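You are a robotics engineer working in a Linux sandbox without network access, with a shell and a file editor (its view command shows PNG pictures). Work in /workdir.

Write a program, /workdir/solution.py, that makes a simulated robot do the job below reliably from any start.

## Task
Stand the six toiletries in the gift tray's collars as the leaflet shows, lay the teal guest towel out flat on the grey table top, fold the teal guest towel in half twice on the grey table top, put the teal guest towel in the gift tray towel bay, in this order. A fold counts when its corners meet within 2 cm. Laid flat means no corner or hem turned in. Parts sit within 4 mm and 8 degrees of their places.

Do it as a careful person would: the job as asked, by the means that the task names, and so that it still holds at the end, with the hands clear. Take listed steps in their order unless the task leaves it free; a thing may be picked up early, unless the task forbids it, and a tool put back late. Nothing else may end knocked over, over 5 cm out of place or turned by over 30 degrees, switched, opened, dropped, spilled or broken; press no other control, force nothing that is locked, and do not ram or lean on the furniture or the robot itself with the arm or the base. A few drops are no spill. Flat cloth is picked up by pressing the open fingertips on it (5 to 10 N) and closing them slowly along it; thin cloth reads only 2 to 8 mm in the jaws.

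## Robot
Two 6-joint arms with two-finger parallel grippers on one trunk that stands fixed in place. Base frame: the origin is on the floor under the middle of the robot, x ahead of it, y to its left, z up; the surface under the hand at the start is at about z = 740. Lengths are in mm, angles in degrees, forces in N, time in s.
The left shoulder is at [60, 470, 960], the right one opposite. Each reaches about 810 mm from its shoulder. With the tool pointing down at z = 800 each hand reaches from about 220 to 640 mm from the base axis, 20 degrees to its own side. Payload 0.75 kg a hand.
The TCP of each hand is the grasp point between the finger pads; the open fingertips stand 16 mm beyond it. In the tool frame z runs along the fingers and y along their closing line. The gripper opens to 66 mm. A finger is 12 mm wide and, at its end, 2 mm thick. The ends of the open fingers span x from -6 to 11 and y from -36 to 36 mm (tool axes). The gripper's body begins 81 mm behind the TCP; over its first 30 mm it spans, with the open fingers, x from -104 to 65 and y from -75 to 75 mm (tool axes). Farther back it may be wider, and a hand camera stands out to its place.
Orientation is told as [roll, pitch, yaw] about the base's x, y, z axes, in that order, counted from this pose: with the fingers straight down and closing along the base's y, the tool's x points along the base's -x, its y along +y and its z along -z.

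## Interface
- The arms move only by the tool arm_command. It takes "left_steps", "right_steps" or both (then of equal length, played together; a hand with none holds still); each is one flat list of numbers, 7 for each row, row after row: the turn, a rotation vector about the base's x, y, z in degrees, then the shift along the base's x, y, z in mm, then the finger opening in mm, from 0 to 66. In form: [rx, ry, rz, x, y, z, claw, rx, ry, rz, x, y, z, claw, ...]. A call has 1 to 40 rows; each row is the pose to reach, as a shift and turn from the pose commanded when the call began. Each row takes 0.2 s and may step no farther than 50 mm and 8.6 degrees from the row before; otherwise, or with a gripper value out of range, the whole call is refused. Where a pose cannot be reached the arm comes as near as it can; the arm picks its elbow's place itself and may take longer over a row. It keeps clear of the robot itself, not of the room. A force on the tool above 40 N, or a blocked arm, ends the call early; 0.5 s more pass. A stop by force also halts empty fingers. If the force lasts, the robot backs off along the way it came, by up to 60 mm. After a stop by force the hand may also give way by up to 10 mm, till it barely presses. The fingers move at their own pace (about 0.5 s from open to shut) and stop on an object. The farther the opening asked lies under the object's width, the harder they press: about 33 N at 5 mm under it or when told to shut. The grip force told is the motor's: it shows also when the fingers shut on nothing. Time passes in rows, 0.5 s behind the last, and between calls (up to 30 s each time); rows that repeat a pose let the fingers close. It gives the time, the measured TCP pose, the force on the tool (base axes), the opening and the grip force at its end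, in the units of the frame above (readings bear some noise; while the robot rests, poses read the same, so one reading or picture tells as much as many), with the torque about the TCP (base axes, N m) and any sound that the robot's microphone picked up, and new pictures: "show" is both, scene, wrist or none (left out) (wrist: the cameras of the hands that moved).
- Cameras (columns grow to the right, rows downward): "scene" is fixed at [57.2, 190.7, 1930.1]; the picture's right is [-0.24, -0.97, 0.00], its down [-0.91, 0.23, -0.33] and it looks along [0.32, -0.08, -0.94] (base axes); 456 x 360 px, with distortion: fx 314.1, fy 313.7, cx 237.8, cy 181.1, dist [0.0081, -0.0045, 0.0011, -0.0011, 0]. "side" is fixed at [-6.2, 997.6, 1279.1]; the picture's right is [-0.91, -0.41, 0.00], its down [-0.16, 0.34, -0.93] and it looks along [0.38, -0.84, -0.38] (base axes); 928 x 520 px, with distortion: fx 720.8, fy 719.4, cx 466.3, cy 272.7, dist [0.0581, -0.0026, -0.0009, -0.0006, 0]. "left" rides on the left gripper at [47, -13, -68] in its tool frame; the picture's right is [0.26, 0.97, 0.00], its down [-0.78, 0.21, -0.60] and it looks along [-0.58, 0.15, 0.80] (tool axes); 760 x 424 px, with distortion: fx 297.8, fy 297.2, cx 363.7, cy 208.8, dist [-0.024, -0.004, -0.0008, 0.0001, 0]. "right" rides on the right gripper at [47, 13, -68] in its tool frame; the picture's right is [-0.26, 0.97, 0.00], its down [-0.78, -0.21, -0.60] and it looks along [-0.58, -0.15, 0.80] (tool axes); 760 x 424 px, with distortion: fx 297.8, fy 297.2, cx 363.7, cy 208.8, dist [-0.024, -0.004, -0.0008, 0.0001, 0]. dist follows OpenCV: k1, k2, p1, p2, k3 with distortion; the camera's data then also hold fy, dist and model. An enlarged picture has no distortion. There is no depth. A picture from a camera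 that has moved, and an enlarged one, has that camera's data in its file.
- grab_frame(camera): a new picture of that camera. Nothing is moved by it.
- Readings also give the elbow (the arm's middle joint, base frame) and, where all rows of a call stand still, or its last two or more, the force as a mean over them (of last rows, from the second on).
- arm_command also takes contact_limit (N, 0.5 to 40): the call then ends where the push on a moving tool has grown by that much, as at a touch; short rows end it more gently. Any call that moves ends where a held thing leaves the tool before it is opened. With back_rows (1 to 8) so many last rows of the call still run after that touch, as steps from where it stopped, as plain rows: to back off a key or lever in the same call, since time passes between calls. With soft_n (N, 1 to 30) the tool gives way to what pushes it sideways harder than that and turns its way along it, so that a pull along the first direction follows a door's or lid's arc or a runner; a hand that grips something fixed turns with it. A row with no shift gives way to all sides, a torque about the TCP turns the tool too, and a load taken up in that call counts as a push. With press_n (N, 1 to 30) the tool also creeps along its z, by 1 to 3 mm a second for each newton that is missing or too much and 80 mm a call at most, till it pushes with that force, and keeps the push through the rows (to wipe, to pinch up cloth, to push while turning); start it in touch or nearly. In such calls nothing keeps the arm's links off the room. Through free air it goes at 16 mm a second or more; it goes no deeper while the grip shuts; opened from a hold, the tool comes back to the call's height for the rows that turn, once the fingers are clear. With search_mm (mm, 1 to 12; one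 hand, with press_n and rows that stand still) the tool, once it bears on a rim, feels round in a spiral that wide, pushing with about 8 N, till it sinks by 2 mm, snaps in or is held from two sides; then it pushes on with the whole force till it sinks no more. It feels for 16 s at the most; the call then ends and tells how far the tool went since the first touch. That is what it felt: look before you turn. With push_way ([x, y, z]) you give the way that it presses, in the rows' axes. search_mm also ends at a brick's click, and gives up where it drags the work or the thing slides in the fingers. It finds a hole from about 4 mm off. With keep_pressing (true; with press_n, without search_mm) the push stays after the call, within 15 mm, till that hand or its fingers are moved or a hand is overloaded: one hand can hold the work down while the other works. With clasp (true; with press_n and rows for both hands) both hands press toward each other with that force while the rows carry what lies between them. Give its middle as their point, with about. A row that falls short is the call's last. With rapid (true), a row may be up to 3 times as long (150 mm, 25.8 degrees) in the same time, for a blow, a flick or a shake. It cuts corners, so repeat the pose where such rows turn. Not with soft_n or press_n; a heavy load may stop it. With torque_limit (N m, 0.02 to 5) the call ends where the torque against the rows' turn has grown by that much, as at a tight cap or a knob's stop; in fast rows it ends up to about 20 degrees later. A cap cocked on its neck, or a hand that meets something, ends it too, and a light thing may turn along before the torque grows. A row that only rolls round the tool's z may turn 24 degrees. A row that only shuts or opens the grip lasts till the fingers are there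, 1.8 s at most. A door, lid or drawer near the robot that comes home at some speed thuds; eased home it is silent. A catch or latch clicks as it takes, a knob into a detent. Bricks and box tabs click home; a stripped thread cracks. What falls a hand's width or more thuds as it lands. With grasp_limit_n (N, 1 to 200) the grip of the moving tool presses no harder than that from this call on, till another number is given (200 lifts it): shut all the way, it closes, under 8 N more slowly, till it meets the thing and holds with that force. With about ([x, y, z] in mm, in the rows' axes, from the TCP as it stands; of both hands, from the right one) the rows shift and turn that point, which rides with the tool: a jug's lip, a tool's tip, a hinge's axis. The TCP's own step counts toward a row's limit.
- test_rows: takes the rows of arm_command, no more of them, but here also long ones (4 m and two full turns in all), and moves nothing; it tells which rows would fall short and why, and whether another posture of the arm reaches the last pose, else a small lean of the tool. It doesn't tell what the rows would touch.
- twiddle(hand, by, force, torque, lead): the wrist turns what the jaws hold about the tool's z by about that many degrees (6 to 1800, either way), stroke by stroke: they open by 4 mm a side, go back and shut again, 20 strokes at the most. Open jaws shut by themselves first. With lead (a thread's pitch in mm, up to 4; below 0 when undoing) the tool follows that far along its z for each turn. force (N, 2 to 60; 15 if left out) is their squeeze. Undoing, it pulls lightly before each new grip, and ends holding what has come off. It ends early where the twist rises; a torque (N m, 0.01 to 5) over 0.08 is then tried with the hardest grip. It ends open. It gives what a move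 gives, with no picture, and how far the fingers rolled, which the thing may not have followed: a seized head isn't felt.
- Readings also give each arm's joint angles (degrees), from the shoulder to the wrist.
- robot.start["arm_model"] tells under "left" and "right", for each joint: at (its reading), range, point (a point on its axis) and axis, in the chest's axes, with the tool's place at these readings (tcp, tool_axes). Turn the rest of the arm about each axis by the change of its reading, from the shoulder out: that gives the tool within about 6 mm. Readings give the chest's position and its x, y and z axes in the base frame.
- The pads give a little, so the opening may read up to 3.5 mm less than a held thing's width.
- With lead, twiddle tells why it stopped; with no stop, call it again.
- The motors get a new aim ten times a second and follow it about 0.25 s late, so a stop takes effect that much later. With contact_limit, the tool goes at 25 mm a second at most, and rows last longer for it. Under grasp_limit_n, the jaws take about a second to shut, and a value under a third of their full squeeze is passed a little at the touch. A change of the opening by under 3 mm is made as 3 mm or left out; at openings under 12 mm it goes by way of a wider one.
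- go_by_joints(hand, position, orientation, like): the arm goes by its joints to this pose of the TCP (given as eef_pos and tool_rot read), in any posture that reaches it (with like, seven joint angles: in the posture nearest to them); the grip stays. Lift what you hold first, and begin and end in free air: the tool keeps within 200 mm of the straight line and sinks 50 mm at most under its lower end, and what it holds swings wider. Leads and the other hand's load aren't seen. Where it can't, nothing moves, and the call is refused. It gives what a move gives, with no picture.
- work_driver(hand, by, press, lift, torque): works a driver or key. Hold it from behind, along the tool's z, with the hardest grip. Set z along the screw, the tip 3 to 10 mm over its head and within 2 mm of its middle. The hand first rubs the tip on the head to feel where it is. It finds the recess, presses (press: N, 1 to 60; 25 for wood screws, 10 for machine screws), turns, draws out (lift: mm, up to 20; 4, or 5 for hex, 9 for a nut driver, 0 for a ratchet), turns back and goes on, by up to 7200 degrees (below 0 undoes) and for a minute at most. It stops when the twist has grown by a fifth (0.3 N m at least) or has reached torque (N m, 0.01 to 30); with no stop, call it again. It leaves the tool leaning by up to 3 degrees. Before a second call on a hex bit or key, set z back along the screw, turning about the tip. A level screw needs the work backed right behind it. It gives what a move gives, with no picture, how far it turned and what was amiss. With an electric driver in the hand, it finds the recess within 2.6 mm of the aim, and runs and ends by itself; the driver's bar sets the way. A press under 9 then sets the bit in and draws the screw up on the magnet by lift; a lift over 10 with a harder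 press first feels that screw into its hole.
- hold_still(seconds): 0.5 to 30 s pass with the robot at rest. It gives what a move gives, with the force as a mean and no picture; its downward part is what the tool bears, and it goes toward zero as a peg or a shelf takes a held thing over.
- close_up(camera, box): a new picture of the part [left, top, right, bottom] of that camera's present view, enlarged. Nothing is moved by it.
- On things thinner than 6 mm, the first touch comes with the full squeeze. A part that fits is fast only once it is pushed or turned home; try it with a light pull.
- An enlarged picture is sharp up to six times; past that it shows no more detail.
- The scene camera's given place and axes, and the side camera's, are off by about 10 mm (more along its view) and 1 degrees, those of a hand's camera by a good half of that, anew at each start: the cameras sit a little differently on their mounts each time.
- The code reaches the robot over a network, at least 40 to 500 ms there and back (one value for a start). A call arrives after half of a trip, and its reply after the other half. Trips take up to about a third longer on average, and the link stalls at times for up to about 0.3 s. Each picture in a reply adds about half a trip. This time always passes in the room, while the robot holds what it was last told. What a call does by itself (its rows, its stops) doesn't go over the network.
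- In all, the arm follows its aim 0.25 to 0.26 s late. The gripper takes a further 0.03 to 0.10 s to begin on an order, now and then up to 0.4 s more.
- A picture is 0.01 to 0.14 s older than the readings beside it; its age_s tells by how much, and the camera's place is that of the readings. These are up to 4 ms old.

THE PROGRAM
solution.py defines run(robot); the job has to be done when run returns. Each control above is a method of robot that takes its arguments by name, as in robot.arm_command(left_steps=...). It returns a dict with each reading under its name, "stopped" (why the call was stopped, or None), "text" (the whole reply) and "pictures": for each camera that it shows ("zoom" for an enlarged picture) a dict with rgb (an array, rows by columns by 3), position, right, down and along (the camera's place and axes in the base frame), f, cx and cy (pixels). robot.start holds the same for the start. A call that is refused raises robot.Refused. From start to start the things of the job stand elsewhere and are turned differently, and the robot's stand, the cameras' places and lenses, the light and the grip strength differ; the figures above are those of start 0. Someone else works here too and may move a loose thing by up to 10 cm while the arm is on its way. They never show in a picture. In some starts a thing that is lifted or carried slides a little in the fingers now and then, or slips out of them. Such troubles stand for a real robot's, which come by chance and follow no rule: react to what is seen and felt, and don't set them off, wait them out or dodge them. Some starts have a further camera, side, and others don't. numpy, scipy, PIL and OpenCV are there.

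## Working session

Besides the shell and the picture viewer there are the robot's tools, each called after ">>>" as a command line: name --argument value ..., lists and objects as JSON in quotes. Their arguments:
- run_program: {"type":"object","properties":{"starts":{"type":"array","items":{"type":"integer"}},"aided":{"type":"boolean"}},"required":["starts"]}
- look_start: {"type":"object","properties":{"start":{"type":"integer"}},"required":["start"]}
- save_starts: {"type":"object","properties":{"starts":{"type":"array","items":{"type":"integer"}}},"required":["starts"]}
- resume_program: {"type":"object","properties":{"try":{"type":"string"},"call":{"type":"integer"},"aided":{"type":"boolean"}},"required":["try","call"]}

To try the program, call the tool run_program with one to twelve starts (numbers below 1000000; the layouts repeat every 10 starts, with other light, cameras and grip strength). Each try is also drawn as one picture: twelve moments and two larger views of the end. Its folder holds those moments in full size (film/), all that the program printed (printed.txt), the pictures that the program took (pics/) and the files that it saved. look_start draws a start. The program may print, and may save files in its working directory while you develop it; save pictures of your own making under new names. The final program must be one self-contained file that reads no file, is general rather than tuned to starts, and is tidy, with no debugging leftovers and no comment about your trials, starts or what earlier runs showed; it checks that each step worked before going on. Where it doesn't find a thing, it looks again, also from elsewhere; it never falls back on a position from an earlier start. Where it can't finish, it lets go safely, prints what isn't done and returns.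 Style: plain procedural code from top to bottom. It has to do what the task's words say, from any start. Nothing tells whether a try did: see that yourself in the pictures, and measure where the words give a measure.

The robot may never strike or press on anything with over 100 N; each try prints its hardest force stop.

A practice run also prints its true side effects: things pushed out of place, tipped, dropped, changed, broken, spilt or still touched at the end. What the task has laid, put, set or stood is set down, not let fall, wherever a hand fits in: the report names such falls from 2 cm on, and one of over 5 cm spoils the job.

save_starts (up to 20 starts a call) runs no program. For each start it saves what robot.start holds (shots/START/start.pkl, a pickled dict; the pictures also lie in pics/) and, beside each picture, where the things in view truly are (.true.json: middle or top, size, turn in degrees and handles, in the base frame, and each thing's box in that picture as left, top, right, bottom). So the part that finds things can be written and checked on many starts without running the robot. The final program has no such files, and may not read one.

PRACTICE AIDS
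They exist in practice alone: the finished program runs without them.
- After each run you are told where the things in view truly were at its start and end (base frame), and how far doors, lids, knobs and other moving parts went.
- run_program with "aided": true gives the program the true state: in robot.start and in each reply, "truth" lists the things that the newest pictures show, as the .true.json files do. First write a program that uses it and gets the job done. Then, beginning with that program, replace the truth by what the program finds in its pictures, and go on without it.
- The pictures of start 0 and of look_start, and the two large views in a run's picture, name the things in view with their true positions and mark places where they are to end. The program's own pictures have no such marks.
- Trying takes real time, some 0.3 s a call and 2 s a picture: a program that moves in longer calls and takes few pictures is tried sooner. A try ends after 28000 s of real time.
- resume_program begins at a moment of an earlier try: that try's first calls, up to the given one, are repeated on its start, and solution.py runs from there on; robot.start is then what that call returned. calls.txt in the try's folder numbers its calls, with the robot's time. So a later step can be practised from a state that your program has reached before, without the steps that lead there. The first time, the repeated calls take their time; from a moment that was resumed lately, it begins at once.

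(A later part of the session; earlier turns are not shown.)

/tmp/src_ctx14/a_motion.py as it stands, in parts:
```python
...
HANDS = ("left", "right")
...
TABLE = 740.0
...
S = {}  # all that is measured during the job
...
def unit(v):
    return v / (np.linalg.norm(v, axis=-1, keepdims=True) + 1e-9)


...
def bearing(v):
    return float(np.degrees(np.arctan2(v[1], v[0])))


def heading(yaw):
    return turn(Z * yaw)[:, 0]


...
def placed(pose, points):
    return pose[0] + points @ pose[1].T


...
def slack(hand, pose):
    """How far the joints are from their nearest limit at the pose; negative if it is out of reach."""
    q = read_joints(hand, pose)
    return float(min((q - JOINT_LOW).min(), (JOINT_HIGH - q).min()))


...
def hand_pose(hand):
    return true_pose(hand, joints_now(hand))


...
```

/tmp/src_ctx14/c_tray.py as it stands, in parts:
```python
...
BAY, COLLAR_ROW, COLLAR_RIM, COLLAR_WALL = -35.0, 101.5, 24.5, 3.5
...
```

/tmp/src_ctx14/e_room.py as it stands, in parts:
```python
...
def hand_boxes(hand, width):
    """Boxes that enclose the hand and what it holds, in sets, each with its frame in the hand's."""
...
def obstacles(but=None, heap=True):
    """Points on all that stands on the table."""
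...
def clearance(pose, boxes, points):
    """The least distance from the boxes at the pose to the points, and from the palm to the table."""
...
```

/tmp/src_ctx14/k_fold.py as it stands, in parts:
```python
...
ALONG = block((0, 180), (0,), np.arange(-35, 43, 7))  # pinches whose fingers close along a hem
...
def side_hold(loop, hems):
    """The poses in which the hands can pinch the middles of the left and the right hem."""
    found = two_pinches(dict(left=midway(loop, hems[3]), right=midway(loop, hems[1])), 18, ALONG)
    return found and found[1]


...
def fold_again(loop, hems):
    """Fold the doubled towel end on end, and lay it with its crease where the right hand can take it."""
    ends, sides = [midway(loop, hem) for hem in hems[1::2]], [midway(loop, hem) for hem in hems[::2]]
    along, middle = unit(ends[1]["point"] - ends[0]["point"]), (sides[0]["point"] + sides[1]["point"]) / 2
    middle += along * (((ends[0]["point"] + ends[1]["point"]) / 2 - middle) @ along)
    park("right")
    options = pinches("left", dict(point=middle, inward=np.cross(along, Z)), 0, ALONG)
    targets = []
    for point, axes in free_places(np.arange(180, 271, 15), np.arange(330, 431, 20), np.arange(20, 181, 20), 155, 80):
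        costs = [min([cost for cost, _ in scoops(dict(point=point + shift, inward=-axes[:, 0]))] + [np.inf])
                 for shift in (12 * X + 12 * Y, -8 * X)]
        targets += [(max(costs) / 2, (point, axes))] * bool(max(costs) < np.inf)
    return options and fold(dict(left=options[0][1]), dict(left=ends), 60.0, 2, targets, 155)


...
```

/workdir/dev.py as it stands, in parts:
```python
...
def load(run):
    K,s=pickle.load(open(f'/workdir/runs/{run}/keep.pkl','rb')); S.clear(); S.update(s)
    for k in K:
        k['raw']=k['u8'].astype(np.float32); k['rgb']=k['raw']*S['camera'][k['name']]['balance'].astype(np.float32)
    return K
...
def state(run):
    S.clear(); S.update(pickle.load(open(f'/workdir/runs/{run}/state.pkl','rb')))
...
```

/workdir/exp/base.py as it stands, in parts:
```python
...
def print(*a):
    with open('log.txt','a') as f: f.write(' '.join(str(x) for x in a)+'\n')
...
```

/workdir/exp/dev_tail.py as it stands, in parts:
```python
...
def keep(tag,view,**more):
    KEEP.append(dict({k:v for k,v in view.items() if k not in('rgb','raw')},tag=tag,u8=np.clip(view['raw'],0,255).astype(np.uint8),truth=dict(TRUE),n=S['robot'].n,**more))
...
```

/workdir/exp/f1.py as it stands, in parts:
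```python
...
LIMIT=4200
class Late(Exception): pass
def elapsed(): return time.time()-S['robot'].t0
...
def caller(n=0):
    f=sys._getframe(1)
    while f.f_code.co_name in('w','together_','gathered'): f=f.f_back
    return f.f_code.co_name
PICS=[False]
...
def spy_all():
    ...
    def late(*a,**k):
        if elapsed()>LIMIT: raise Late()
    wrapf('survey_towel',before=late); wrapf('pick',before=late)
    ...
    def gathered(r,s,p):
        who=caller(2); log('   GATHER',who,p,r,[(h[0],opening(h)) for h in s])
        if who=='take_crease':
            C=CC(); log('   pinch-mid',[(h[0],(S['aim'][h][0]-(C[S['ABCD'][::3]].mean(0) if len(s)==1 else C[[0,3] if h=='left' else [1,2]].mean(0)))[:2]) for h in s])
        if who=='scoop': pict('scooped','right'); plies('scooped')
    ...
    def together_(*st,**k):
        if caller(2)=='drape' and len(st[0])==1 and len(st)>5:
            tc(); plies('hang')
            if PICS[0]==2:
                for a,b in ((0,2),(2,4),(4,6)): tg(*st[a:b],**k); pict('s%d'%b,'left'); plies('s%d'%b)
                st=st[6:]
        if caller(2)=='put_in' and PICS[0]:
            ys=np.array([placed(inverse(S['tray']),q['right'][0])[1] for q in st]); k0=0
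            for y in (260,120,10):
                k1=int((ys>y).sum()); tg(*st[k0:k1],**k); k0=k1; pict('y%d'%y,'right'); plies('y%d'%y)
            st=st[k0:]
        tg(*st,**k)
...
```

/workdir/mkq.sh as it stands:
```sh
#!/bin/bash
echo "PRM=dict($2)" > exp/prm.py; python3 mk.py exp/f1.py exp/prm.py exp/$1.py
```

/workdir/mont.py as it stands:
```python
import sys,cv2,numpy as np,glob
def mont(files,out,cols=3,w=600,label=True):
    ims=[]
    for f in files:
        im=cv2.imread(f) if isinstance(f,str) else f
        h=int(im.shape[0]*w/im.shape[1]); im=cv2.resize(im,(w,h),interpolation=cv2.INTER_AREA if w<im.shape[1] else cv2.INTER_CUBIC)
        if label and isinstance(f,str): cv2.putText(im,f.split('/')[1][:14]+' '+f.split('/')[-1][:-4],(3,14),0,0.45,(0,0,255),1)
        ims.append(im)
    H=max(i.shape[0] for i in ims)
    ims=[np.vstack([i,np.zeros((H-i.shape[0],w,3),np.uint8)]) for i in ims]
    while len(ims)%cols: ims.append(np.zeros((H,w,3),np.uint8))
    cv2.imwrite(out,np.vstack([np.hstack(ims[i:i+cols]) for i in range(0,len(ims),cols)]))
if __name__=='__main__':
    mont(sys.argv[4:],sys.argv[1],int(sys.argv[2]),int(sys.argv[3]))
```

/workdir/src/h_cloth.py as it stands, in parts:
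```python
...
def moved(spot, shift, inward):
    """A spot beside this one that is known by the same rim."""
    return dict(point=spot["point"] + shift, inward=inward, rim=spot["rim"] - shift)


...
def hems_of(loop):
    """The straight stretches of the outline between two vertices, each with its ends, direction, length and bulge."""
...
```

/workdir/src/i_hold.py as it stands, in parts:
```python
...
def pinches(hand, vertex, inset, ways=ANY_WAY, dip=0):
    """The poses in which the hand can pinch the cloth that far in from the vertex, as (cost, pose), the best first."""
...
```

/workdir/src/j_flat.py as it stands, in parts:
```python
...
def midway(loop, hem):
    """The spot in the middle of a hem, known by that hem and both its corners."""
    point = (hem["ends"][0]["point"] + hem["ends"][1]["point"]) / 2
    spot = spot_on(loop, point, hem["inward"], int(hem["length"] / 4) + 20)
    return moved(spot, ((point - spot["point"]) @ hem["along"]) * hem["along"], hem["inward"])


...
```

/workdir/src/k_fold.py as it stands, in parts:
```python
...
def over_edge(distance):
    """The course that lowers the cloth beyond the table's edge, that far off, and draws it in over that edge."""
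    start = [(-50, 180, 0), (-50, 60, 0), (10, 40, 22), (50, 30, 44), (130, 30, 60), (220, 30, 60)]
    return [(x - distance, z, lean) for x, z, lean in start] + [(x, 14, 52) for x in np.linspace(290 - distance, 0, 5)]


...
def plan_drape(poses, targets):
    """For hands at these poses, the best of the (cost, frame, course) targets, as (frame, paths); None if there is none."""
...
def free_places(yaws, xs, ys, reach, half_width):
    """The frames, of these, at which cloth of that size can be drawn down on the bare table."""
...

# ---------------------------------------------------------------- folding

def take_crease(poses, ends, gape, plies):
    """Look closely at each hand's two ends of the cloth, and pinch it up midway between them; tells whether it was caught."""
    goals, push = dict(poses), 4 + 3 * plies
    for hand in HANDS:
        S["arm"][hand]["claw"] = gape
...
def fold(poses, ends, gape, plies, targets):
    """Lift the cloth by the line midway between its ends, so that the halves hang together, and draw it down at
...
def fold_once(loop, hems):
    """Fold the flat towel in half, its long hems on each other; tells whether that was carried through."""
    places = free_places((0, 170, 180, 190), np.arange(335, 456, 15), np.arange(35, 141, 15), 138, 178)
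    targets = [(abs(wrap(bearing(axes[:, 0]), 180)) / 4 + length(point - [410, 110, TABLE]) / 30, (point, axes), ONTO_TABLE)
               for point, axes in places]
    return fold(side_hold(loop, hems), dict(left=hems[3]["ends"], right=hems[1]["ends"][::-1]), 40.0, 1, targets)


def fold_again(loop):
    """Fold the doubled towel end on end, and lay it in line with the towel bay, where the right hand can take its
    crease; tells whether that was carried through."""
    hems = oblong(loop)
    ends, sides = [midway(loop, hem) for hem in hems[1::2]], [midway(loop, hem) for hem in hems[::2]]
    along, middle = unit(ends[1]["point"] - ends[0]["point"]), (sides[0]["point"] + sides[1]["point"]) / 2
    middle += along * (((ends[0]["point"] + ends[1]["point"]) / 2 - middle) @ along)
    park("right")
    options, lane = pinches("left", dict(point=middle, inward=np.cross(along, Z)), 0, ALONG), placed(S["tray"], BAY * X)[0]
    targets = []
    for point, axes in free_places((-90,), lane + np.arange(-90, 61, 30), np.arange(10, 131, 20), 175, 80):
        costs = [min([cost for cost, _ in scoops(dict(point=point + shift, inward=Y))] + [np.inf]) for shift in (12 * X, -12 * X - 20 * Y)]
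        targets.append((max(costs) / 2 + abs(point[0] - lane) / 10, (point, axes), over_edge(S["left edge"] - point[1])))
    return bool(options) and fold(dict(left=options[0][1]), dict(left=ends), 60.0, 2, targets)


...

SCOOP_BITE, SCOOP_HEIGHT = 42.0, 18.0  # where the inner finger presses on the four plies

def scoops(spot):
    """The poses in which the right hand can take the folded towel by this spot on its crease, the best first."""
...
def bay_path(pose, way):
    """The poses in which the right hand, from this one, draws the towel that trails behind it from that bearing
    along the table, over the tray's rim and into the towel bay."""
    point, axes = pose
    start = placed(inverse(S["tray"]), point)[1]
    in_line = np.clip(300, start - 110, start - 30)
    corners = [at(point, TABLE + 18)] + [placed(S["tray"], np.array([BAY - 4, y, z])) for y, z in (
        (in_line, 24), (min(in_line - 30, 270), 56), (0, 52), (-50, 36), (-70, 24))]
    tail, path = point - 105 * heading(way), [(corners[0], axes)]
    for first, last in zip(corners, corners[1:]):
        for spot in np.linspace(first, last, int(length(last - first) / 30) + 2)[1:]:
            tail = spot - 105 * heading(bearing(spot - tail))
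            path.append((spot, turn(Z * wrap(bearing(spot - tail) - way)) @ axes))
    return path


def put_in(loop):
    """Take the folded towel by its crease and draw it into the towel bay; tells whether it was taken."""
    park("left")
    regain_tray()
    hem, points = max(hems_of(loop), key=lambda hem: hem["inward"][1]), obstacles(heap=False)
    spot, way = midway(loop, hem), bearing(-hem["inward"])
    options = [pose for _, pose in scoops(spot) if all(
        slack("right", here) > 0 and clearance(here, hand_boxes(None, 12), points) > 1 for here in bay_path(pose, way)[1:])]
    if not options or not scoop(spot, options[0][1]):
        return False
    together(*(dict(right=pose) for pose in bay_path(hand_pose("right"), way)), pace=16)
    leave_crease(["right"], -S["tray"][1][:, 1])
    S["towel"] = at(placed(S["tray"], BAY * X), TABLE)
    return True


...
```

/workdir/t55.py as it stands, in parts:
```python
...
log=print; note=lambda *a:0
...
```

```bash
cd /workdir && cat > t60.py <<'E'
exec(open('dev.py').read())
K=load('072_start11'); state('072_start11')
print([ (k['name'],k.get('tag')) for k in K][-8:])
K=[k for k in K if 'rgb' in k]
views=[k for k in K if k['name'] in HANDS][-5:]
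for i,v in enumerate(views): print(i,v['name'],v['pose'][0] if 'pose' in v else v.get('position'))
E
python3 t60.py; sed -n 1,200p exp/dev_tail.py
```

```text
# ======== development only
import pickle, time, traceback, sys
np.set_printoptions(suppress=True, linewidth=200, precision=1)
TRUE = {}
NAMES={'bath foam':'small bath foam bottle','soap':'rose soap carton','shower gel':'small shower gel bottle','bath oil':'bath oil vial','lip balm':'lip balm stick','body butter':'body butter jar','towel':'teal guest towel','tray':'gift tray','leaflet':'gift set leaflet'}
def log(*a):
    with open('log.txt','a') as f: f.write(' '.join(str(x) for x in a)+'\n')
def true(name): return TRUE.get(NAMES.get(name,name))
class Proxy:
    def __init__(s,robot):
        s.r=robot; s.start=robot.start; s.Refused=robot.Refused; s.n=0; s.t0=time.time(); s.note(robot.start)
    def note(s,r):
        for t in r.get('truth') or []: TRUE[t['name']]=t
    def __getattr__(s,k):
        def call(**a):
            r=getattr(s.r,k)(**a); s.n+=1; s.note(r)
            f=sys._getframe(1); chain_=[]
            while f and len(chain_)<5 and f.f_code.co_name!='run': chain_.append(f.f_code.co_name); f=f.f_back
            who='<'.join(c for c in chain_ if c not in('command','go','<dictcomp>','<listcomp>'))
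            if k=='arm_command':
                S['reply']=r
                log(f"#{s.n} t={r['time']:.0f} real={time.time()-s.t0:.0f} {who}",*[f"{h[0]} n={len(a[h+'_steps'])//7} {hand_pose(h)[0]} F={force(h)} o={opening(h)} g={r[h+'_grip_force']}" for h in HANDS if h+'_steps' in a],{x:y for x,y in a.items() if 'steps' not in x} or '',r['stopped'] or '',[l[:200] for l in r['text'].splitlines() if 'short' in l] or '',[l for l in r['text'].splitlines() if 'sound' in l.lower() or 'heard' in l.lower()] or '')
            else: log(f"#{s.n} {k} {a.get('camera','')} {who}")
            return r
        return call
KEEP=[]
def keep(tag,view,**more):
    KEEP.append(dict({k:v for k,v in view.items() if k not in('rgb','raw')},tag=tag,u8=np.clip(view['raw'],0,255).astype(np.uint8),truth=dict(TRUE),n=S['robot'].n,**more))
def dump():
    pickle.dump((KEEP,{k:v for k,v in S.items() if k not in('robot','reply')}),open('keep.pkl','wb'))
def save_state(name):
    pickle.dump(dict({k:v for k,v in S.items() if k not in('robot','reply')},reply={k:v for k,v in S['reply'].items() if k!='pictures'}),open(name,'wb'))
def tpose(name):
    t=true(name); return np.r_[t['centre'],t['yaw'],t['tilt']] if t else None
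def spy():
    G=globals(); fi,ft=fit_item,fit_tray
    def fit_item_(view,name,guess,doubt,spread,hidden=False):
        p,share=fi(view,name,guess,doubt,spread,hidden); who=sys._getframe(1).f_code.co_name
        if who not in('recognise','<listcomp>'):
            t=tpose(name)
            log(f'   fit {name} {who} share={share:.2f} step={step_between(guess,p)} mid={middle_of(name,p)} tilt={np.degrees(np.arccos(min(1,p[1][2,2]))):.1f} true={t}')
            keep(who,view,item=name,guess=guess,fit=p,share=share,held=dict(S['held']),tray=S['tray'],items=dict(S['item']),args=(doubt,spread))
        return p,share
    def fit_tray_(view,guess,doubt,hidden=False):
        r=ft(view,guess,doubt,hidden); who=sys._getframe(1).f_code.co_name
        if who=='follow_tray': log(f'   tray share={r[1]:.2f} step={step_between(guess,r[0])} at={r[0][0]} {turn_of(r[0][1])} true={tpose("tray")}')
        return r
    tf=track_face
    def track_face_(view,name,guess,face,hand_at):
        p,m=tf(view,name,guess,face,hand_at); t=tpose(name); tt=true('tray')
        rel=placed(inverse(S['tray']),middle_of(name,p))-placed(inverse((at(tt['centre'],TABLE),turn(Z*(tt['yaw']+90)))),t[:3])
        log(f'   track {name} match={m:.2f} step={step_between(guess,p)} err_rel_tray={rel} true={t}')
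        keep('track',view,item=name,guess=guess,fit=p,share=m,held=dict(S['held']),tray=S['tray'],items=dict(S['item']),face=face)
        return p,m
    G['fit_item'],G['fit_tray'],G['track_face']=fit_item_,fit_tray_,track_face_
def begin(robot):
    set_up_arms(robot); set_up_cameras(robot)
    S.update(leaflet=None,item={},heap=np.empty((0,3)),packed=[],collar={n:n for n in ITEMS}); S['ruled out']=[]; S['failed poses']=[]; S['misses']=[]
    learn_balance(view_of('scene',robot.start['pictures']['scene']))
    learn_the_rig()
    log('tray',S['tray'][0],tpose('tray'))
    for h in HANDS: log(h,S['arm'][h]['offsets'],S['camera'][h]['error'])
    take_stock()
    try: read_leaflet(); log('COLLAR',S['collar'],S['robot'].n)
    except GiveUp: log('COLLAR unread')
    log('leaflet',S['leaflet'] and (placed(S['leaflet'],96.5*X),bearing(S['leaflet'][1][:,0])-90),tpose('leaflet'))
    for n,p in S['item'].items(): log(n,middle_of(n,p),round(bearing(p[1][:,0])),standing(p),tpose(n))
import glob
def resume(robot):
    r=robot.start
    for f in sorted(glob.glob('/workdir/runs/*/state*.pkl'),reverse=True):
        try: s=pickle.load(open(f,'rb'))
        except Exception: continue
        p=s.get('reply',{})
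        if abs(p.get('time',-9)-r['time'])<1.2 and all(length(np.array(p[h+'_eef_pos'])-r.get(h+'_eef_pos',p[h+'_eef_pos']))<3 for h in HANDS):
            S.update(s); S.update(robot=robot,reply=r if 'left_eef_pos' in r else p); robot.n=s.get('calls',0) or int(open(f.rsplit('/',1)[0]+'/calls.txt').read().splitlines()[-1].split()[0]); log('resumed',f); return
    raise RuntimeError('no state')
def mark(tag=''):
    S['calls']=S['robot'].n; save_state(f'state_{S["calls"]}.pkl'); log('MARK',tag,S['calls'])
def tc(fresh=True):
    if fresh: S['robot'].grab_frame(camera='scene')
    t=true('towel'); return np.array(t['own_corners'],float)
def snap(tag,cam='scene'):
    v=look(cam,block((170,640),(-260,330),(TABLE,)) if cam=='scene' else None); keep(tag,v); t=true('towel')
    log('SNAP',tag,np.array(t['own_corners']).round().astype(int).tolist(),'open',t.get('lies_open'),'top',t.get('top_z')); return v
def side(tag,box=((180,560),(-80,330),(TABLE,TABLE+140))):
    if 'side' not in S['camera']:
        p=S['robot'].grab_frame(camera='side')['pictures']['side']
        S['camera']['side']=dict(given=camera_pose(p),error=np.zeros(6),lens=lens_of(p),balance=np.ones(3))
    v=look('side',block(*box)); keep(tag,v); t=true('towel')
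    log('SNAP',tag,np.array(t['own_corners']).round().astype(int).tolist(),'open',t.get('lies_open'),'top',t.get('top_z')); return v
def shown(tag,views,loop):
    if not views: log("SHOW none"); return
    t=true('towel'); C=np.array(t['own_corners'],float); V=vertices(loop)
    KEEP.append(dict(tag=tag,map=[np.nan_to_num(from_above(v,np.where(behind_fingers(v)[...,None],np.float32(0),v['rgb']),(130,-330),(700,370),TABLE+3,1.5)).clip(0,255).astype(np.uint8) for v in views],loop=loop,V=V,C=C,n=S['robot'].n,towel=S['towel'],views=[dict({k:x for k,x in v.items() if k not in('rgb','raw')},u8=np.clip(v['raw'],0,255).astype(np.uint8)) for v in views]))
    log('SHOW',tag,C.round().astype(int).tolist(),'open',t.get('lies_open'),'top',t.get('top_z'),'hems',[(round(h['length']),round(h['bulge'])) for h in hems_of(loop)])
def show(tag):
    views,loop=survey_towel(); KEEP[-1]['tag']=tag; return views,loop,vertices(loop)
def spy_cloth():
    G=globals(); sv=sight_vertex; lk=look; last={}; S.setdefault('laid',0)
    def look_(*a): last['v']=lk(*a); return last['v']
    def sight_vertex_(hand,vertex,*a):
        p=sv(hand,vertex,*a); C=tc(False); log('   sight',hand,vertex['point'],'->',p,'true',C[np.linalg.norm(C-vertex['point'],axis=1).argmin()])
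        if CLOSE: keep('sight',last['v'],sets=[((vertex['point'] if p is None else p)+vertex['rim']+3*Z,(0,255,255))])
        return p
    su,pn,hg,tt,la=survey_towel,pinch,hang,take_tail,lift_abreast
    def survey_(*a):
        r=su(*a); shown('',*r); mark(); return r
    def pinch_0(goals,*a):
        log('   hold',[(h[0],p[0][:2].round().tolist(),round(bearing(-p[1][:,0])),round(np.degrees(np.arccos(-p[1][2,2])))) for h,p in goals.items()])
        if KEEP and 'map' in KEEP[-1] and 'hold' not in KEEP[-1]: KEEP[-1]['hold']=[p[0] for p in goals.values()]; KEEP[-1]['who']=[h[0].upper() for h in goals]
        return pn(goals,*a)
    def hang_(hand):
        r=hg(hand); C=tc(False); p=hand_pose(hand)[0]; keep('hang %d'%r,last['v'])
        log('   hang',hand,r,'true',round(p[2]-C[:,2].min()),'from corners',np.linalg.norm(C-p,axis=1).round(),opening(hand)); return r
    def take_tail_(hand):
        v=lk(hand); keep('tail',v); return tt(hand)
    def lift_(*a):
        r=la(*a); C=tc(); log('   lifted',a,r,[np.linalg.norm(C-hand_pose(h)[0],axis=1).round().tolist() for h in HANDS]); return r
    G['look'],G['sight_vertex'],G['survey_towel'],G['pinch'],G['hang'],G['take_tail'],G['lift_abreast']=look_,sight_vertex_,survey_,pinch_0,hang_,take_tail_,lift_
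CLOSE=FalseTraceback (most recent call last):
  File "/workdir/t60.py", line 2, in <module>
    K=load('072_start11'); state('072_start11')
  File "<string>", line 22, in load
KeyError: 'u8'
```

```bash
cd /workdir && cat > t60.py <<'E'
exec(open('dev.py').read())
K,_=pickle.load(open('runs/072_start11/keep.pkl','rb')); state('072_start11')
k=[k for k in K if 'loop' in k][-1]; loop=k['loop']
for h in hems_of(loop): print(h['ends'][0]['point'],h['ends'][1]['point'],round(bearing(h['inward'])),round(h['length']),[e['square'] for e in h['ends']])
pts=obstacles(heap=False)
hem=max(hems_of(loop), key=lambda hem: hem["inward"][1]); spot=midway(loop,hem); way=bearing(-hem['inward']); print(spot['point'],way)
for c,p in scoops(spot): print(c,[(round(slack('right',q)),round(clearance(q,hand_boxes(None,12),pts))) for q in bay_path(p,way)])
print('map: x rows, y cols')
for th in (100,90,75,60,45):
    print('inward',th)
    for x in (300,340,380,420,460):
        print(x,[ (round(o[0][0],1) if (o:=scoops(dict(point=np.array([x,y,TABLE]),inward=heading(th)))) else None) for y in (20,40,60,80,100,120,140)])
E
python3 t60.py
```

```text
[328.    54.88 740.  ] [471.85  66.77 740.  ] 95 144 [True, False]
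[471.85  66.77 740.  ] [459.09 243.41 740.  ] -176 177 [False, True]
[459.09 243.41 740.  ] [326.74 240.13 740.  ] -89 132 [True, True]
[326.74 240.13 740.  ] [328.    54.88 740.  ] 0 185 [True, True]
[399.99  59.99 740.  ] -85.2752516407524
map: x rows, y cols
inward 100
300 [np.float64(0.1), np.float64(0.0), np.float64(0.0), np.float64(0.1), np.float64(0.2), None, None]
340 [np.float64(0.1), np.float64(0.0), np.float64(0.1), np.float64(0.3), None, None, None]
380 [np.float64(0.0), np.float64(0.0), None, None, None, None, None]
420 [np.float64(0.4), None, None, None, None, None, None]
460 [None, None, None, None, None, None, None]
inward 90
300 [np.float64(0.9), np.float64(0.9), np.float64(1.0), np.float64(0.9), np.float64(0.6), None, None]
340 [np.float64(0.2), np.float64(0.2), np.float64(0.1), np.float64(0.2), None, None, None]
380 [np.float64(0.1), np.float64(0.1), np.float64(0.2), None, None, None, None]
420 [np.float64(0.2), None, None, None, None, None, None]
460 [None, None, None, None, None, None, None]
inward 75
300 [np.float64(2.3), np.float64(1.9), np.float64(1.9), np.float64(1.7), np.float64(1.4), None, None]
340 [np.float64(1.3), np.float64(1.0), np.float64(1.1), np.float64(1.2), None, None, None]
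380 [np.float64(7.9), np.float64(2.7), np.float64(1.3), None, None, None, None]
420 [np.float64(2.8), np.float64(2.0), None, None, None, None, None]
460 [None, None, None, None, None, None, None]
inward 60
300 [None, None, None, np.float64(9.1), np.float64(8.2), None, None]
340 [np.float64(9.9), np.float64(9.1), np.float64(8.6), np.float64(3.4), None, None, None]
380 [np.float64(8.7), np.float64(8.1), np.float64(8.1), None, None, None, None]
420 [np.float64(3.1), np.float64(2.8), None, None, None, None, None]
460 [None, None, None, None, None, None, None]
inward 45
300 [None, np.float64(9.6), np.float64(8.8), np.float64(8.5), np.float64(8.5), None, None]
340 [np.float64(9.1), np.float64(3.5), np.float64(2.3), np.float64(2.3), None, None, None]
380 [np.float64(1.3), np.float64(1.1), np.float64(1.2), None, None, None, None]
420 [np.float64(1.6), np.float64(1.3), None, None, None, None, None]
460 [None, None, None, None, None, None, None]
```

```bash
cd /workdir && cat kv.py && python3 kv.py 3 640 071_start11 'laid|down|rolled|scooped|y260|y120|y10'
```

```text
import sys,re,pickle,numpy as np,cv2
from mont import mont
ims=[]
for run in sys.argv[3].split(','):
    K,s=pickle.load(open(f'runs/{run}/keep.pkl','rb'))
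    for k in K:
        if 'u8' in k and re.search(sys.argv[4],k['tag']):
            im=np.ascontiguousarray(k['u8'][...,::-1]); cv2.putText(im,f"{run[:3]} {k['tag']} {k['n']}",(5,28),0,.9,(0,255,255),2); ims.append(im)
mont(ims[int(sys.argv[5]):int(sys.argv[6])] if len(sys.argv)>5 else ims,'v/a.png',int(sys.argv[1]),int(sys.argv[2])); print(len(ims))
8
```

View /workdir/v/a.png

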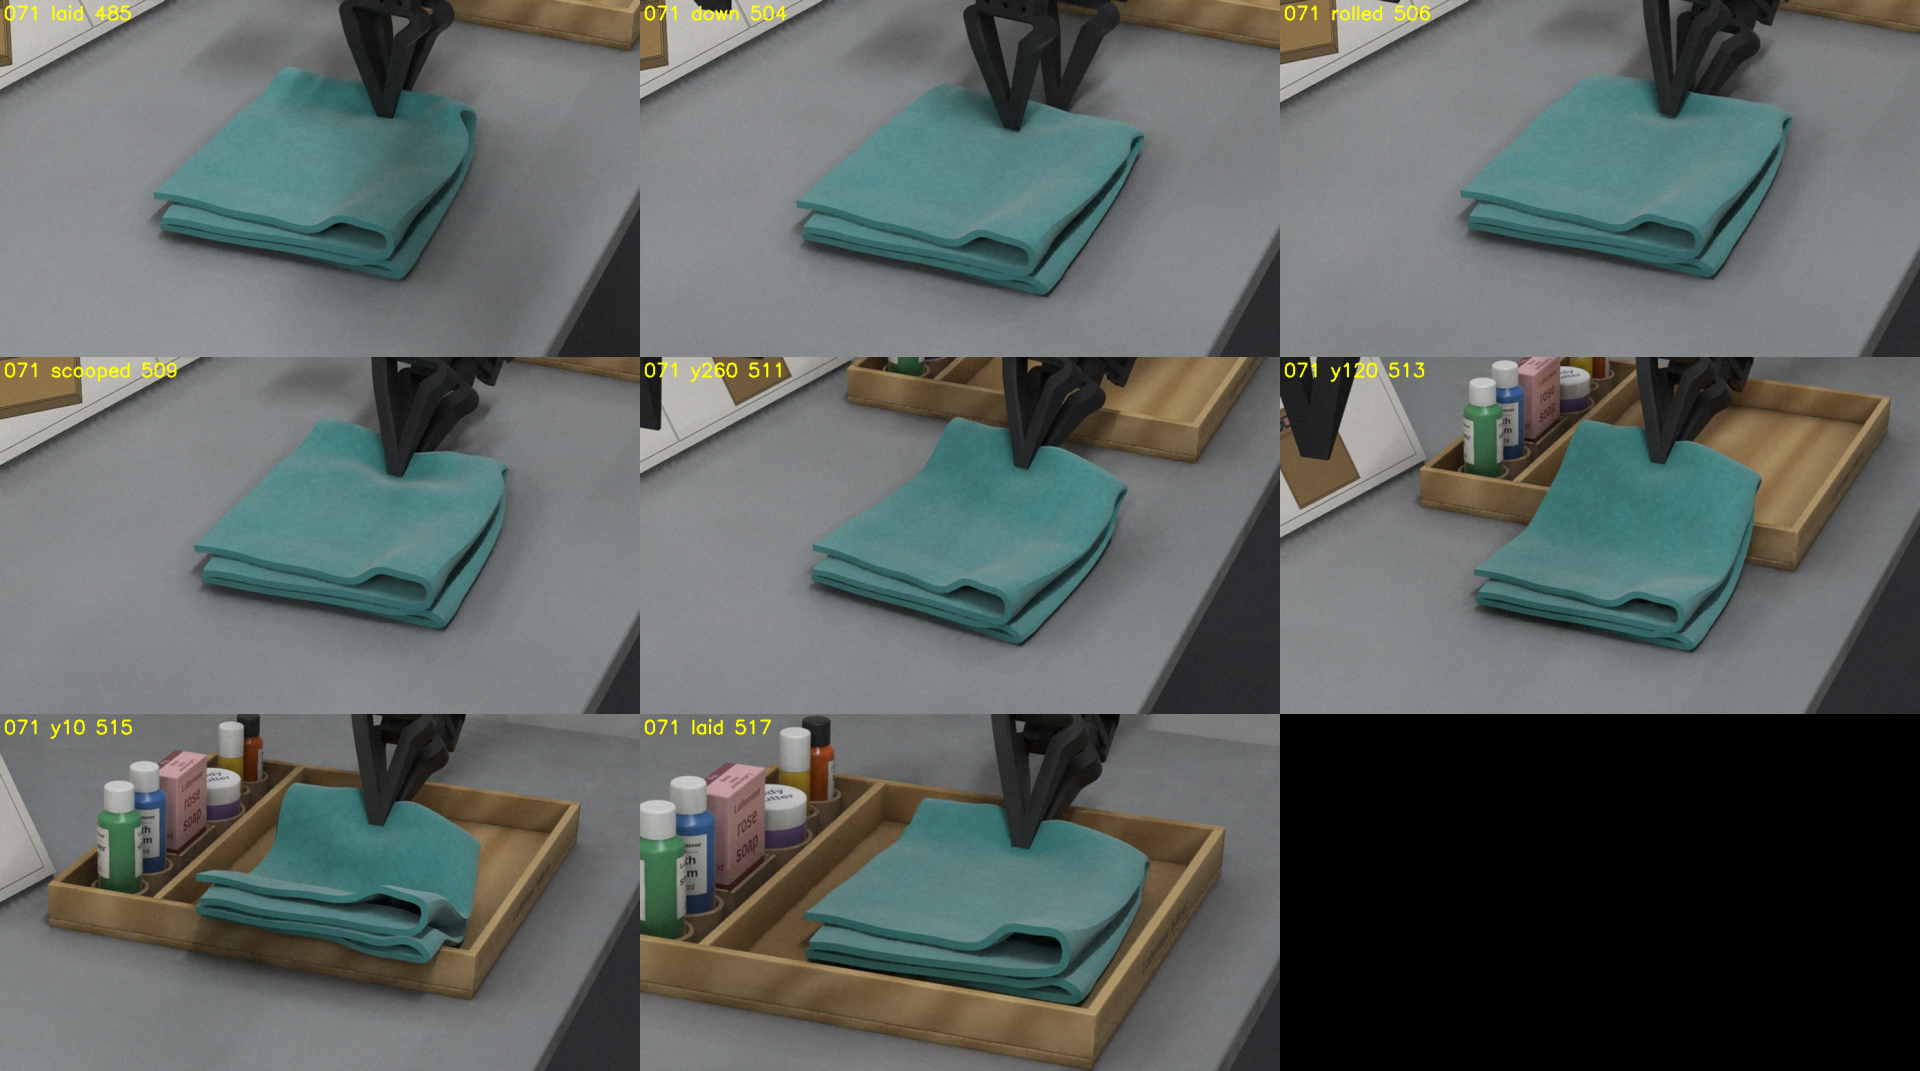

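```bash
cd /workdir; for r in 070 071 072; do echo == $r; grep -nE 'sight|press<|SHOW' runs/${r}_start11/log.txt | cut -c1-170 | tail -16; done; ls runs/071_start11 | head -30; grep -n "middle +=" runs/071_start11/*.py
```

```text
== 070
34:#428 t=671 real=47 press<come_down<take_crease<w l n=5 [374.9 290.7 741.1] F=[-1.  -0.4 15.3] o=39.8 g=0.4 r n=5 [364.3 -20.4 744.7] F=[-3.2 -3.3 11.7] o=39.6 g=0.1 {'
35:#429 t=675 real=57 press<gather<w<take_crease l n=10 [375.4 290.7 741.4] F=[-1.5  0.2 11.1] o=3.1 g=33.2 r n=10 [365.3 -18.6 744.8] F=[-0.7  0.3 10.8] o=4.0 g=33.1 {'p
51:SHOW  [[549, 300, 749], [547, 297, 743], [538, -61, 743], [542, -55, 749]] open 0.52 top 770.0 hems [(134, 4), (363, 6), (146, 3), (359, 11)]
57:#443 grab_frame left look<look_<sight_vertex<sight_vertex_<take_crease
58:   sight left [472.7 -58.3 740. ] -> [472.9 -69.4 740. ] true [538. -61. 743.]
60:#445 grab_frame left look<look_<sight_vertex<sight_vertex_<take_crease
61:   sight left [471.1 302.  740. ] -> [468.2 302.1 740. ] true [547. 297. 743.]
66:#450 t=717 real=164 press<come_down<take_crease<w l n=5 [472.2 114.6 743.5] F=[-4.4  4.2 12.9] o=59.5 g=0.0 {'press_n': 10, 'push_way': [0, 0, -1]}   
67:#451 t=721 real=184 press<gather<w<take_crease l n=10 [475.8 112.9 743.2] F=[-4.9  4.8 12.8] o=9.2 g=29.6 {'press_n': 10, 'push_way': [0, 0, -1]}   
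103:SHOW  [[440, 244, 757], [430, 247, 750], [426, 245, 745], [434, 228, 743]] open 0.26 top 770.0 hems [(146, 6), (195, 4), (151, 8), (178, 5)]
111:#477 grab_frame right look<look_<sight_vertex<sight_vertex_<touch_cloth
112:   sight right [379.  56. 740.] -> [380.6  58.  740. ] true [434. 228. 743.]
117:#482 t=783 real=345 press<come_down<touch_cloth<scoop r n=5 [379.9  73.4 751.1] F=[-12.3 -17.9  11.8] o=62.1 g=1.2 {'press_n': 8, 'push_way': [0, 0, -1]}   
118:#483 grab_frame right look<look_<sight_vertex<sight_vertex_<touch_cloth
119:   sight right [380.6  58.  740. ] -> [384.2  59.1 740. ] true [434. 228. 743.]
121:#485 t=789 real=368 press<gather<w<scoop r n=10 [393.  102.8 751.2] F=[ -9.6 -14.5  11.4] o=8.2 g=31.6 {'press_n': 8, 'push_way': [0, 0, -1]}   
== 071
8:#469 grab_frame left look<look_<sight_vertex<sight_vertex_<take_crease
9:   sight left [465.1 -42.  740. ] -> [451.9 -45.  740. ] true [542. -40. 750.]
11:#471 grab_frame left look<look_<sight_vertex<sight_vertex_<take_crease
12:   sight left [471. 318. 740.] -> [467.7 317.7 740. ] true [546. 315. 743.]
17:#476 t=770 real=24 press<come_down<w<take_crease l n=5 [466.1 136.9 743.2] F=[-3.5  1.3 14. ] o=59.8 g=0.0 {'press_n': 10, 'push_way': [0, 0, -1]}   
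18:#477 t=773 real=37 press<gather<w<w l n=10 [468.2 136.4 743.6] F=[-0.4 -0.8 11.4] o=8.8 g=31.1 {'press_n': 10, 'push_way': [0, 0, -1]}   
42:SHOW  [[467, 220, 760], [455, 233, 754], [458, 231, 748], [462, 218, 743]] open 0.26 top 773.0 hems [(140, 3), (191, 11), (150, 2), (180, 7)]
50:#497 grab_frame right look<look_<sight_vertex<sight_vertex_<touch_cloth
51:   sight right [385.3  46.  740. ] -> [383.5  46.7 740. ] true [462. 218. 743.]
56:#502 t=833 real=197 press<come_down<w<touch_cloth r n=5 [388.1  61.3 751.6] F=[-5.3 -7.9 11.7] o=62.4 g=1.5 {'press_n': 8, 'push_way': [0, 0, -1]}   
57:#503 grab_frame right look<look_<sight_vertex<sight_vertex_<touch_cloth
58:   sight right [383.5  46.7 740. ] -> [386.2  47.5 740. ] true [462. 218. 743.]
66:#507 t=839 real=232 press<gather<w<w r n=10 [399.5  93.1 750.2] F=[-8.  -9.9 10.2] o=9.2 g=32.5 {'press_n': 8, 'push_way': [0, 0, -1]}   
== 072
9:#469 grab_frame left look<look_<sight_vertex<sight_vertex_<take_crease
10:   sight left [465. -42. 740.] -> [458.3 -39.9 740. ] true [542. -40. 750.]
12:#471 grab_frame left look<look_<sight_vertex<sight_vertex_<take_crease
13:   sight left [471. 318. 740.] -> [466.9 317.7 740. ] true [546. 315. 743.]
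18:#476 t=769 real=18 press<come_down<w<take_crease l n=5 [489.3 137.3 743.4] F=[-1.5 -0.1 11.7] o=59.8 g=0.0 {'press_n': 10, 'push_way': [0, 0, -1]}   
19:#477 t=773 real=31 press<gather<w<w l n=10 [491.7 135.8 743.8] F=[-8.   6.4 13. ] o=8.8 g=30.5 {'press_n': 10, 'push_way': [0, 0, -1]}   
61:SHOW  [[334, 62, 759], [350, 58, 753], [331, 62, 749], [332, 70, 743]] open 0.25 top 776.0 hems [(144, 4), (177, 12), (132, 5), (185, 4)]
calls.txt
film
film.png
keep.pkl
log.txt
pics
printed.txt
solution.py
state.pkl
state_492.pkl
state_522.pkl
2279:    middle += along * (((ends[0]["point"] + ends[1]["point"]) / 2 - middle) @ along)
```

```bash
cd /workdir && cp -r src /tmp/src_ctx15 && python3 - <<'E'
import re
p='src/k_fold.py'; s=open(p).read()
s=s.replace('''# ---------------------------------------------------------------- folding

''','''# ---------------------------------------------------------------- folding

UPPER_SHORT = 8.0  # the first fold leaves the upper ply that much shorter, for the second one rolls it outward
TOWARD_HEMS = 12.0  # pinched that far off its middle, the second crease stays tight on the side of the corners

''')
s=s.replace('''    return fold(side_hold(loop, hems), dict(left=hems[3]["ends"], right=hems[1]["ends"][::-1]), 40.0, 1, targets)
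''','''    poses = side_hold(loop, hems)
    plan = plan_drape(poses, targets)
    if not plan:
        return False
    S["open side"] = -np.sign(plan[0][1][0, 0]) * X
    poses = {hand: (point + UPPER_SHORT / 2 * S["open side"], axes) for hand, (point, axes) in poses.items()}
    targets = [target for target in targets if target[1][1][:, 0] @ S["open side"] < 0]
    return fold(poses, dict(left=hems[3]["ends"], right=hems[1]["ends"][::-1]), 40.0, 1, targets)
''')
s=s.replace('''    middle += along * (((ends[0]["point"] + ends[1]["point"]) / 2 - middle) @ along)
''','''    middle += along * (((ends[0]["point"] + ends[1]["point"]) / 2 - middle) @ along)
    middle += TOWARD_HEMS * unit(S["open side"] - along * (S["open side"] @ along))
''')
s=s.replace('''        (in_line, 24), (min(in_line - 30, 270), 56), (0, 52), (-50, 36), (-70, 24))]
''','''        (in_line, 24), (min(in_line - 30, 270), 56), *RAMP, (-70, 24))]
''')
s=s.replace('''SCOOP_BITE, SCOOP_HEIGHT =''','''RAMP = [(0, 52), (-50, 36)]
SCOOP_ASIDE = 0.0
SCOOP_BITE, SCOOP_HEIGHT =''')
s=s.replace('''    spot, way = midway(loop, hem), bearing(-hem["inward"])
''','''    aside = SCOOP_ASIDE * np.sign(hem["along"] @ S["open side"]) * hem["along"]
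    spot, way = moved(midway(loop, hem), aside, hem["inward"]), bearing(-hem["inward"])
''')
s=s.replace('''np.array([BAY - 4, y, z]))''','''np.array([BAY + SCOOP_ASIDE * S["open side"][0], y, z]))''')
open(p,'w').write(s)
p='exp/f1.py'; s=open(p).read()
s=s.replace("if elapsed()>LIMIT: raise Late()","if elapsed()>LIMIT and S['towel steps']==0: raise Late()")
s=s.replace("if caller(2)=='put_in' and PICS[0]:","if caller(2)=='put_in':")
s=s.replace("(S['aim'][h][0]-(C","(hand_pose(h)[0]-(C")
open(p,'w').write(s)
open('exp/ab.py','w').write('''
run_=run
def run(robot):
    import os
    os.makedirs('/tmp/ab73',exist_ok=True); i=0
    while True:
        try: os.mkdir('/tmp/ab73/%d'%i); break
        except FileExistsError: i+=1
    G=globals(); G['TOWARD_HEMS']=(10.,20.)[i%2]; G['SCOOP_ASIDE']=(0.,20.,10.)[i//4%3]
    if i//2%2: G['RAMP']=[(150,90),(20,90),(-40,45)]
    log('VARIANT',i,TOWARD_HEMS,SCOOP_ASIDE,RAMP); run_(robot)
''')
E
python3 chk.py; cat t55.py; python3 mk.py exp/f1.py exp/ab.py
```

```text
dups []
unused []
unused local touch_cloth {None}
unused local stand_clear {None}
long [2201, 2209, 2295]
exec(open('t52.py').read().split("if __name__")[0])
log=print; note=lambda *a:0
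def rect(c,a,b):
    m=np.zeros((400,700),bool); m[int((c[0]-a/2-80)/2):int((c[0]+a/2-80)/2),int((c[1]-b/2+700)/2):int((c[1]+b/2+700)/2)]=True; return outline_of(m,MAP_LOW,2.0)
def fold(poses,ends,gape,plies,targets):
    t=time.time(); plan=plan_drape(poses,targets)
    print('   ',len(targets),plan and (plan[0][0][:2],round(bearing(plan[0][1][:,0])),[[round(np.degrees(np.arcsin(abs(q[1][2,1])))) for q in p[5:]] for p in plan[1].values()]),[(round(bearing(-p[1][:,0])),round(np.degrees(np.arccos(-p[1][2,2])))) for p in poses.values()],round(time.time()-t,1)); S['f']=plan and plan[0]; return S['f']
park=lambda h:0
other_hand=lambda h: np.empty((0,3))
def edges():
    S['near edge']=max(S['tray'][0][0]-185,203); S['left edge']=S['tray'][0][1]+1007
if __name__=='__main__':
  for l in range(10):
    layout(l); edges(); choose_place(); y,near=S['place']; print(l,y,near,S['tray'][0]); t=time.time()
    loop=rect((near+146,y),292,351); f=fold_once(loop,oblong(loop))
    if not f: continue
    loop=rect(placed(f,-65*X),146,351); t=time.time(); fold_again(loop,oblong(loop)); f=S['f']; print('   t',round(time.time()-t,1))
    if not f: continue
    pts=obstacles(heap=False)
    for c,p in scoops(dict(point=f[0]-10*Y,inward=Y)):
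        P=bay_path(p,-90); print('    scoop',round(c),round(bearing(-p[1][:,0])),round(np.degrees(np.arcsin(p[1][2,0]))),round(np.degrees(np.arcsin(p[1][2,1]))),[round(min(g(q) for q in P[1:])) for g in (lambda q:slack('right',q),lambda q:trunk_gap('right',q),lambda q:clearance(q,hand_boxes(None,12),pts))],read_joints('right',P[0]).round(),read_joints('right',P[-1]).round())
2678 lines
```

```bash
cd /workdir && python3 - <<'E'
p='src/k_fold.py'; s=open(p).read()
old=s[s.index('    options, lane = pinches("left"'):s.index('    return bool(options) and fold(dict(left=options')]
new='''    options = pinches("left", dict(point=middle, inward=np.cross(along, Z)), 0, ALONG)
    lane, targets = placed(S["tray"], BAY * X)[0] + TOWARD_HEMS * S["open side"][0], []
    for point, axes in free_places((-90,), lane + np.arange(-90, 61, 30), np.arange(10, 131, 20), 175, 80 + TOWARD_HEMS):
        spots = point + (SCOOP_ASIDE - TOWARD_HEMS) * S["open side"] + [12 * X, -12 * X - 20 * Y]
        effort = max(min([cost for cost, _ in scoops(dict(point=spot, inward=Y))] + [np.inf]) for spot in spots)
        targets.append((effort / 2 + abs(point[0] - lane) / 10, (point, axes), over_edge(S["left edge"] - point[1])))
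'''
s=s.replace(old,new); open(p,'w').write(s)
E
sed -i 's/fold_again(loop,oblong(loop))/fold_again(loop)/' t55.py; python3 t55.py 2>&1 | cut -c1-200; python3 mk.py exp/f1.py exp/ab.py; rm -rf /tmp/ab73
```

```text
0 100.0 230.0 [ 354.19 -412.61  740.89]
    106 (array([395., 110.]), 180, [[68, 68, 68, 52, 44], [68, 68, 68, 60, 52]]) [(-90, 0), (90, 7)] 1.0
    28 (array([331.2,  70. ]), -90, [[0, 0, 22, 44, 60, 60, 52, 52, 52, 44, 28]]) [(0, 0)] 0.1
   t 0.4
    scoop 1 0 0 40 [6, 104, 14] [ 57.  61. -23.  53.  24.  13.] [-30.  36.  31.  45.  52. -67.]
    scoop 1 6 8 40 [17, 112, 0] [ 54.  66. -32.  53.  39.  12.] [-27.  40.  23.  35.  59. -57.]
1 145.0 236.49301319905499 [ 409.49 -261.57  740.39]
    92 (array([410., 125.]), 180, [[68, 68, 68, 52, 44], [68, 68, 68, 60, 52]]) [(-90, 0), (90, 7)] 1.2
    35 (array([386.49,  50.  ]), -90, [[0, 0, 22, 44, 60, 60, 52, 52, 52, 36, 14]]) [(0, 0)] 0.1
   t 0.6
    scoop 0 0 0 40 [8, 149, 11] [ 51.  64. -29.  49.  31.  12.] [ -0.  38.  26.  63.  45. -55.]
    scoop 2 6 8 40 [14, 162, 0] [ 48.  70. -40.  49.  46.  13.] [  0.  42.  18.  50.  54. -44.]
2 100.0 230.0 [ 372.16 -409.37  739.59]
    216 (array([410., 110.]), 180, [[68, 68, 68, 52, 44], [68, 68, 68, 60, 52]]) [(-90, 0), (90, 7)] 2.3
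    28 (array([349.16,  70.  ]), -90, [[0, 0, 22, 44, 60, 60, 52, 52, 52, 36, 28]]) [(0, 0)] 0.1
   t 0.5
    scoop 0 0 0 40 [8, 102, 13] [ 56.  63. -27.  48.  30.  17.] [-28.  38.  27.  41.  57. -62.]
    scoop 1 6 8 40 [16, 110, 0] [ 53.  67. -36.  48.  44.  16.] [-24.  42.  19.  32.  65. -53.]
    scoop 3 180 0 -40 [-10, 33, 16] [  56.   62.  -26.   48.   29. -163.] [-28.  38.  27.  41.  57. 117.]
    scoop 4 -174 -8 -40 [-7, 63, 16] [  53.   67.  -35.   49.   44. -164.] [-25.  41.  20.  32.  64. 127.]
3 100.0 230.0 [ 362.77 -315.25  740.82]
    211 (array([410., 110.]), 180, [[68, 68, 68, 52, 44], [68, 68, 68, 60, 52]]) [(-90, 0), (90, 7)] 2.5
    28 (array([339.77,  70.  ]), -90, [[0, 0, 22, 44, 60, 60, 52, 52, 52, 44, 28]]) [(0, 0)] 0.1
   t 0.5
    scoop 0 0 0 40 [7, 110, 14] [ 57.  62. -25.  51.  26.  15.] [-11.  34.  36.  61.  46. -64.]
    scoop 1 6 8 40 [16, 117, 0] [ 54.  67. -34.  51.  40.  14.] [ -9.  38.  28.  48.  53. -52.]
4 100.0 215.0 [ 368.03 -413.8   741.51]
    56 (array([365.,  35.]), 0, [[68, 68, 68, 52, 44], [68, 68, 68, 60, 44]]) [(-90, 0), (90, 7)] 0.5
    21 (array([321.03,  70.  ]), -90, [[0, 0, 22, 44, 60, 60, 52, 52, 52, 44, 28]]) [(0, 0)] 0.0
   t 0.3
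    scoop 0 0 0 40 [12, 84, 12] [ 60.  61. -22.  49.  26.  16.] [-27.  38.  27.  39.  57. -62.]
    scoop 1 6 8 40 [16, 90, 0] [ 57.  65. -30.  49.  41.  15.] [-24.  42.  20.  30.  64. -53.]
5 100.0 215.0 [ 362.77 -315.25  740.82]
    56 (array([365.,  65.]), 0, [[68, 68, 68, 44, 36], [68, 68, 68, 44, 36]]) [(-90, 0), (90, 7)] 0.7
    21 (array([315.77,  70.  ]), -90, [[0, 0, 22, 44, 60, 60, 52, 52, 52, 52, 28]]) [(0, 0)] 0.0
   t 0.4
    scoop 1 0 0 40 [9, 101, 14] [ 59.  60. -21.  54.  23.  13.] [-11.  34.  36.  60.  46. -64.]
    scoop 1 6 8 40 [17, 105, 0] [ 56.  64. -29.  54.  37.  12.] [ -9.  38.  28.  48.  53. -52.]
6 115.0 295.37051314861355 [ 468.37 -312.98  741.31]
    207 (array([410., 110.]), 180, [[68, 68, 68, 52, 44], [68, 68, 68, 60, 52]]) [(-90, 0), (90, 7)] 2.3
    35 (array([415.37,  30.  ]), -90, [[0, 0, 22, 44, 60, 60, 52, 52, 52, 28, 0]]) [(0, 0)] 0.0
   t 0.5
    scoop 0 0 0 40 [14, 193, 14] [ 49.  65. -31.  47.  35.  11.] [ -6.  44.  13.  50.  54. -47.]
    scoop 2 -6 -8 40 [8, 175, 15] [ 52.  61. -22.  49.  20.  10.] [ -7.  41.  21.  64.  45. -60.]
    scoop 2 6 8 40 [8, 198, 0] [ 46.  71. -43.  46.  50.  13.] [ -5.  49.   3.  40.  64. -39.]
7 100.0 241.8907901724936 [ 414.89 -360.51  740.92]
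    183 (array([410., 110.]), 180, [[68, 68, 68, 52, 44], [68, 68, 68, 60, 52]]) [(-90, 0), (90, 7)] 2.0
    35 (array([391.89,  50.  ]), -90, [[0, 0, 22, 44, 60, 60, 52, 52, 52, 28, 14]]) [(0, 0)] 0.1
   t 0.5
    scoop 0 0 0 40 [12, 151, 13] [ 52.  65. -30.  46.  32.  13.] [-16.  40.  23.  47.  53. -58.]
    scoop 2 6 8 40 [13, 159, 0] [ 49.  70. -41.  46.  48.  13.] [-14.  44.  14.  37.  62. -48.]
8 100.0 230.0 [ 369.89 -464.39  741.12]
    138 (array([410., 110.]), 180, [[68, 68, 68, 52, 44], [68, 68, 68, 60, 52]]) [(-90, 0), (90, 7)] 1.3
    28 (array([346.9,  70. ]), -90, [[0, 0, 22, 44, 60, 60, 52, 52, 44, 36, 28]]) [(0, 0)] 0.1
   t 0.4
    scoop 0 0 0 40 [8, 103, 14] [ 56.  63. -27.  50.  30.  15.] [-36.  41.  20.  36.  62. -65.]
    scoop 1 6 8 40 [16, 110, 0] [ 53.  68. -36.  50.  44.  14.] [-32.  44.  13.  28.  70. -57.]
9 100.0 238.5764311822569 [ 411.58 -463.08  740.28]
    216 (array([410., 110.]), 180, [[68, 68, 68, 52, 44], [68, 68, 68, 60, 52]]) [(-90, 0), (90, 7)] 2.3
    35 (array([388.58,  50.  ]), -90, [[0, 0, 22, 44, 60, 60, 52, 52, 36, 28, 14]]) [(0, 0)] 0.1
   t 0.5
    scoop 0 0 0 40 [12, 149, 13] [ 51.  64. -30.  49.  33.  13.] [-32.  44.  13.  38.  64. -59.]
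    scoop 2 6 8 40 [13, 158, 0] [ 48.  70. -41.  49.  48.  14.] [-29.  48.   5.  30.  72. -52.]
2679 lines
```

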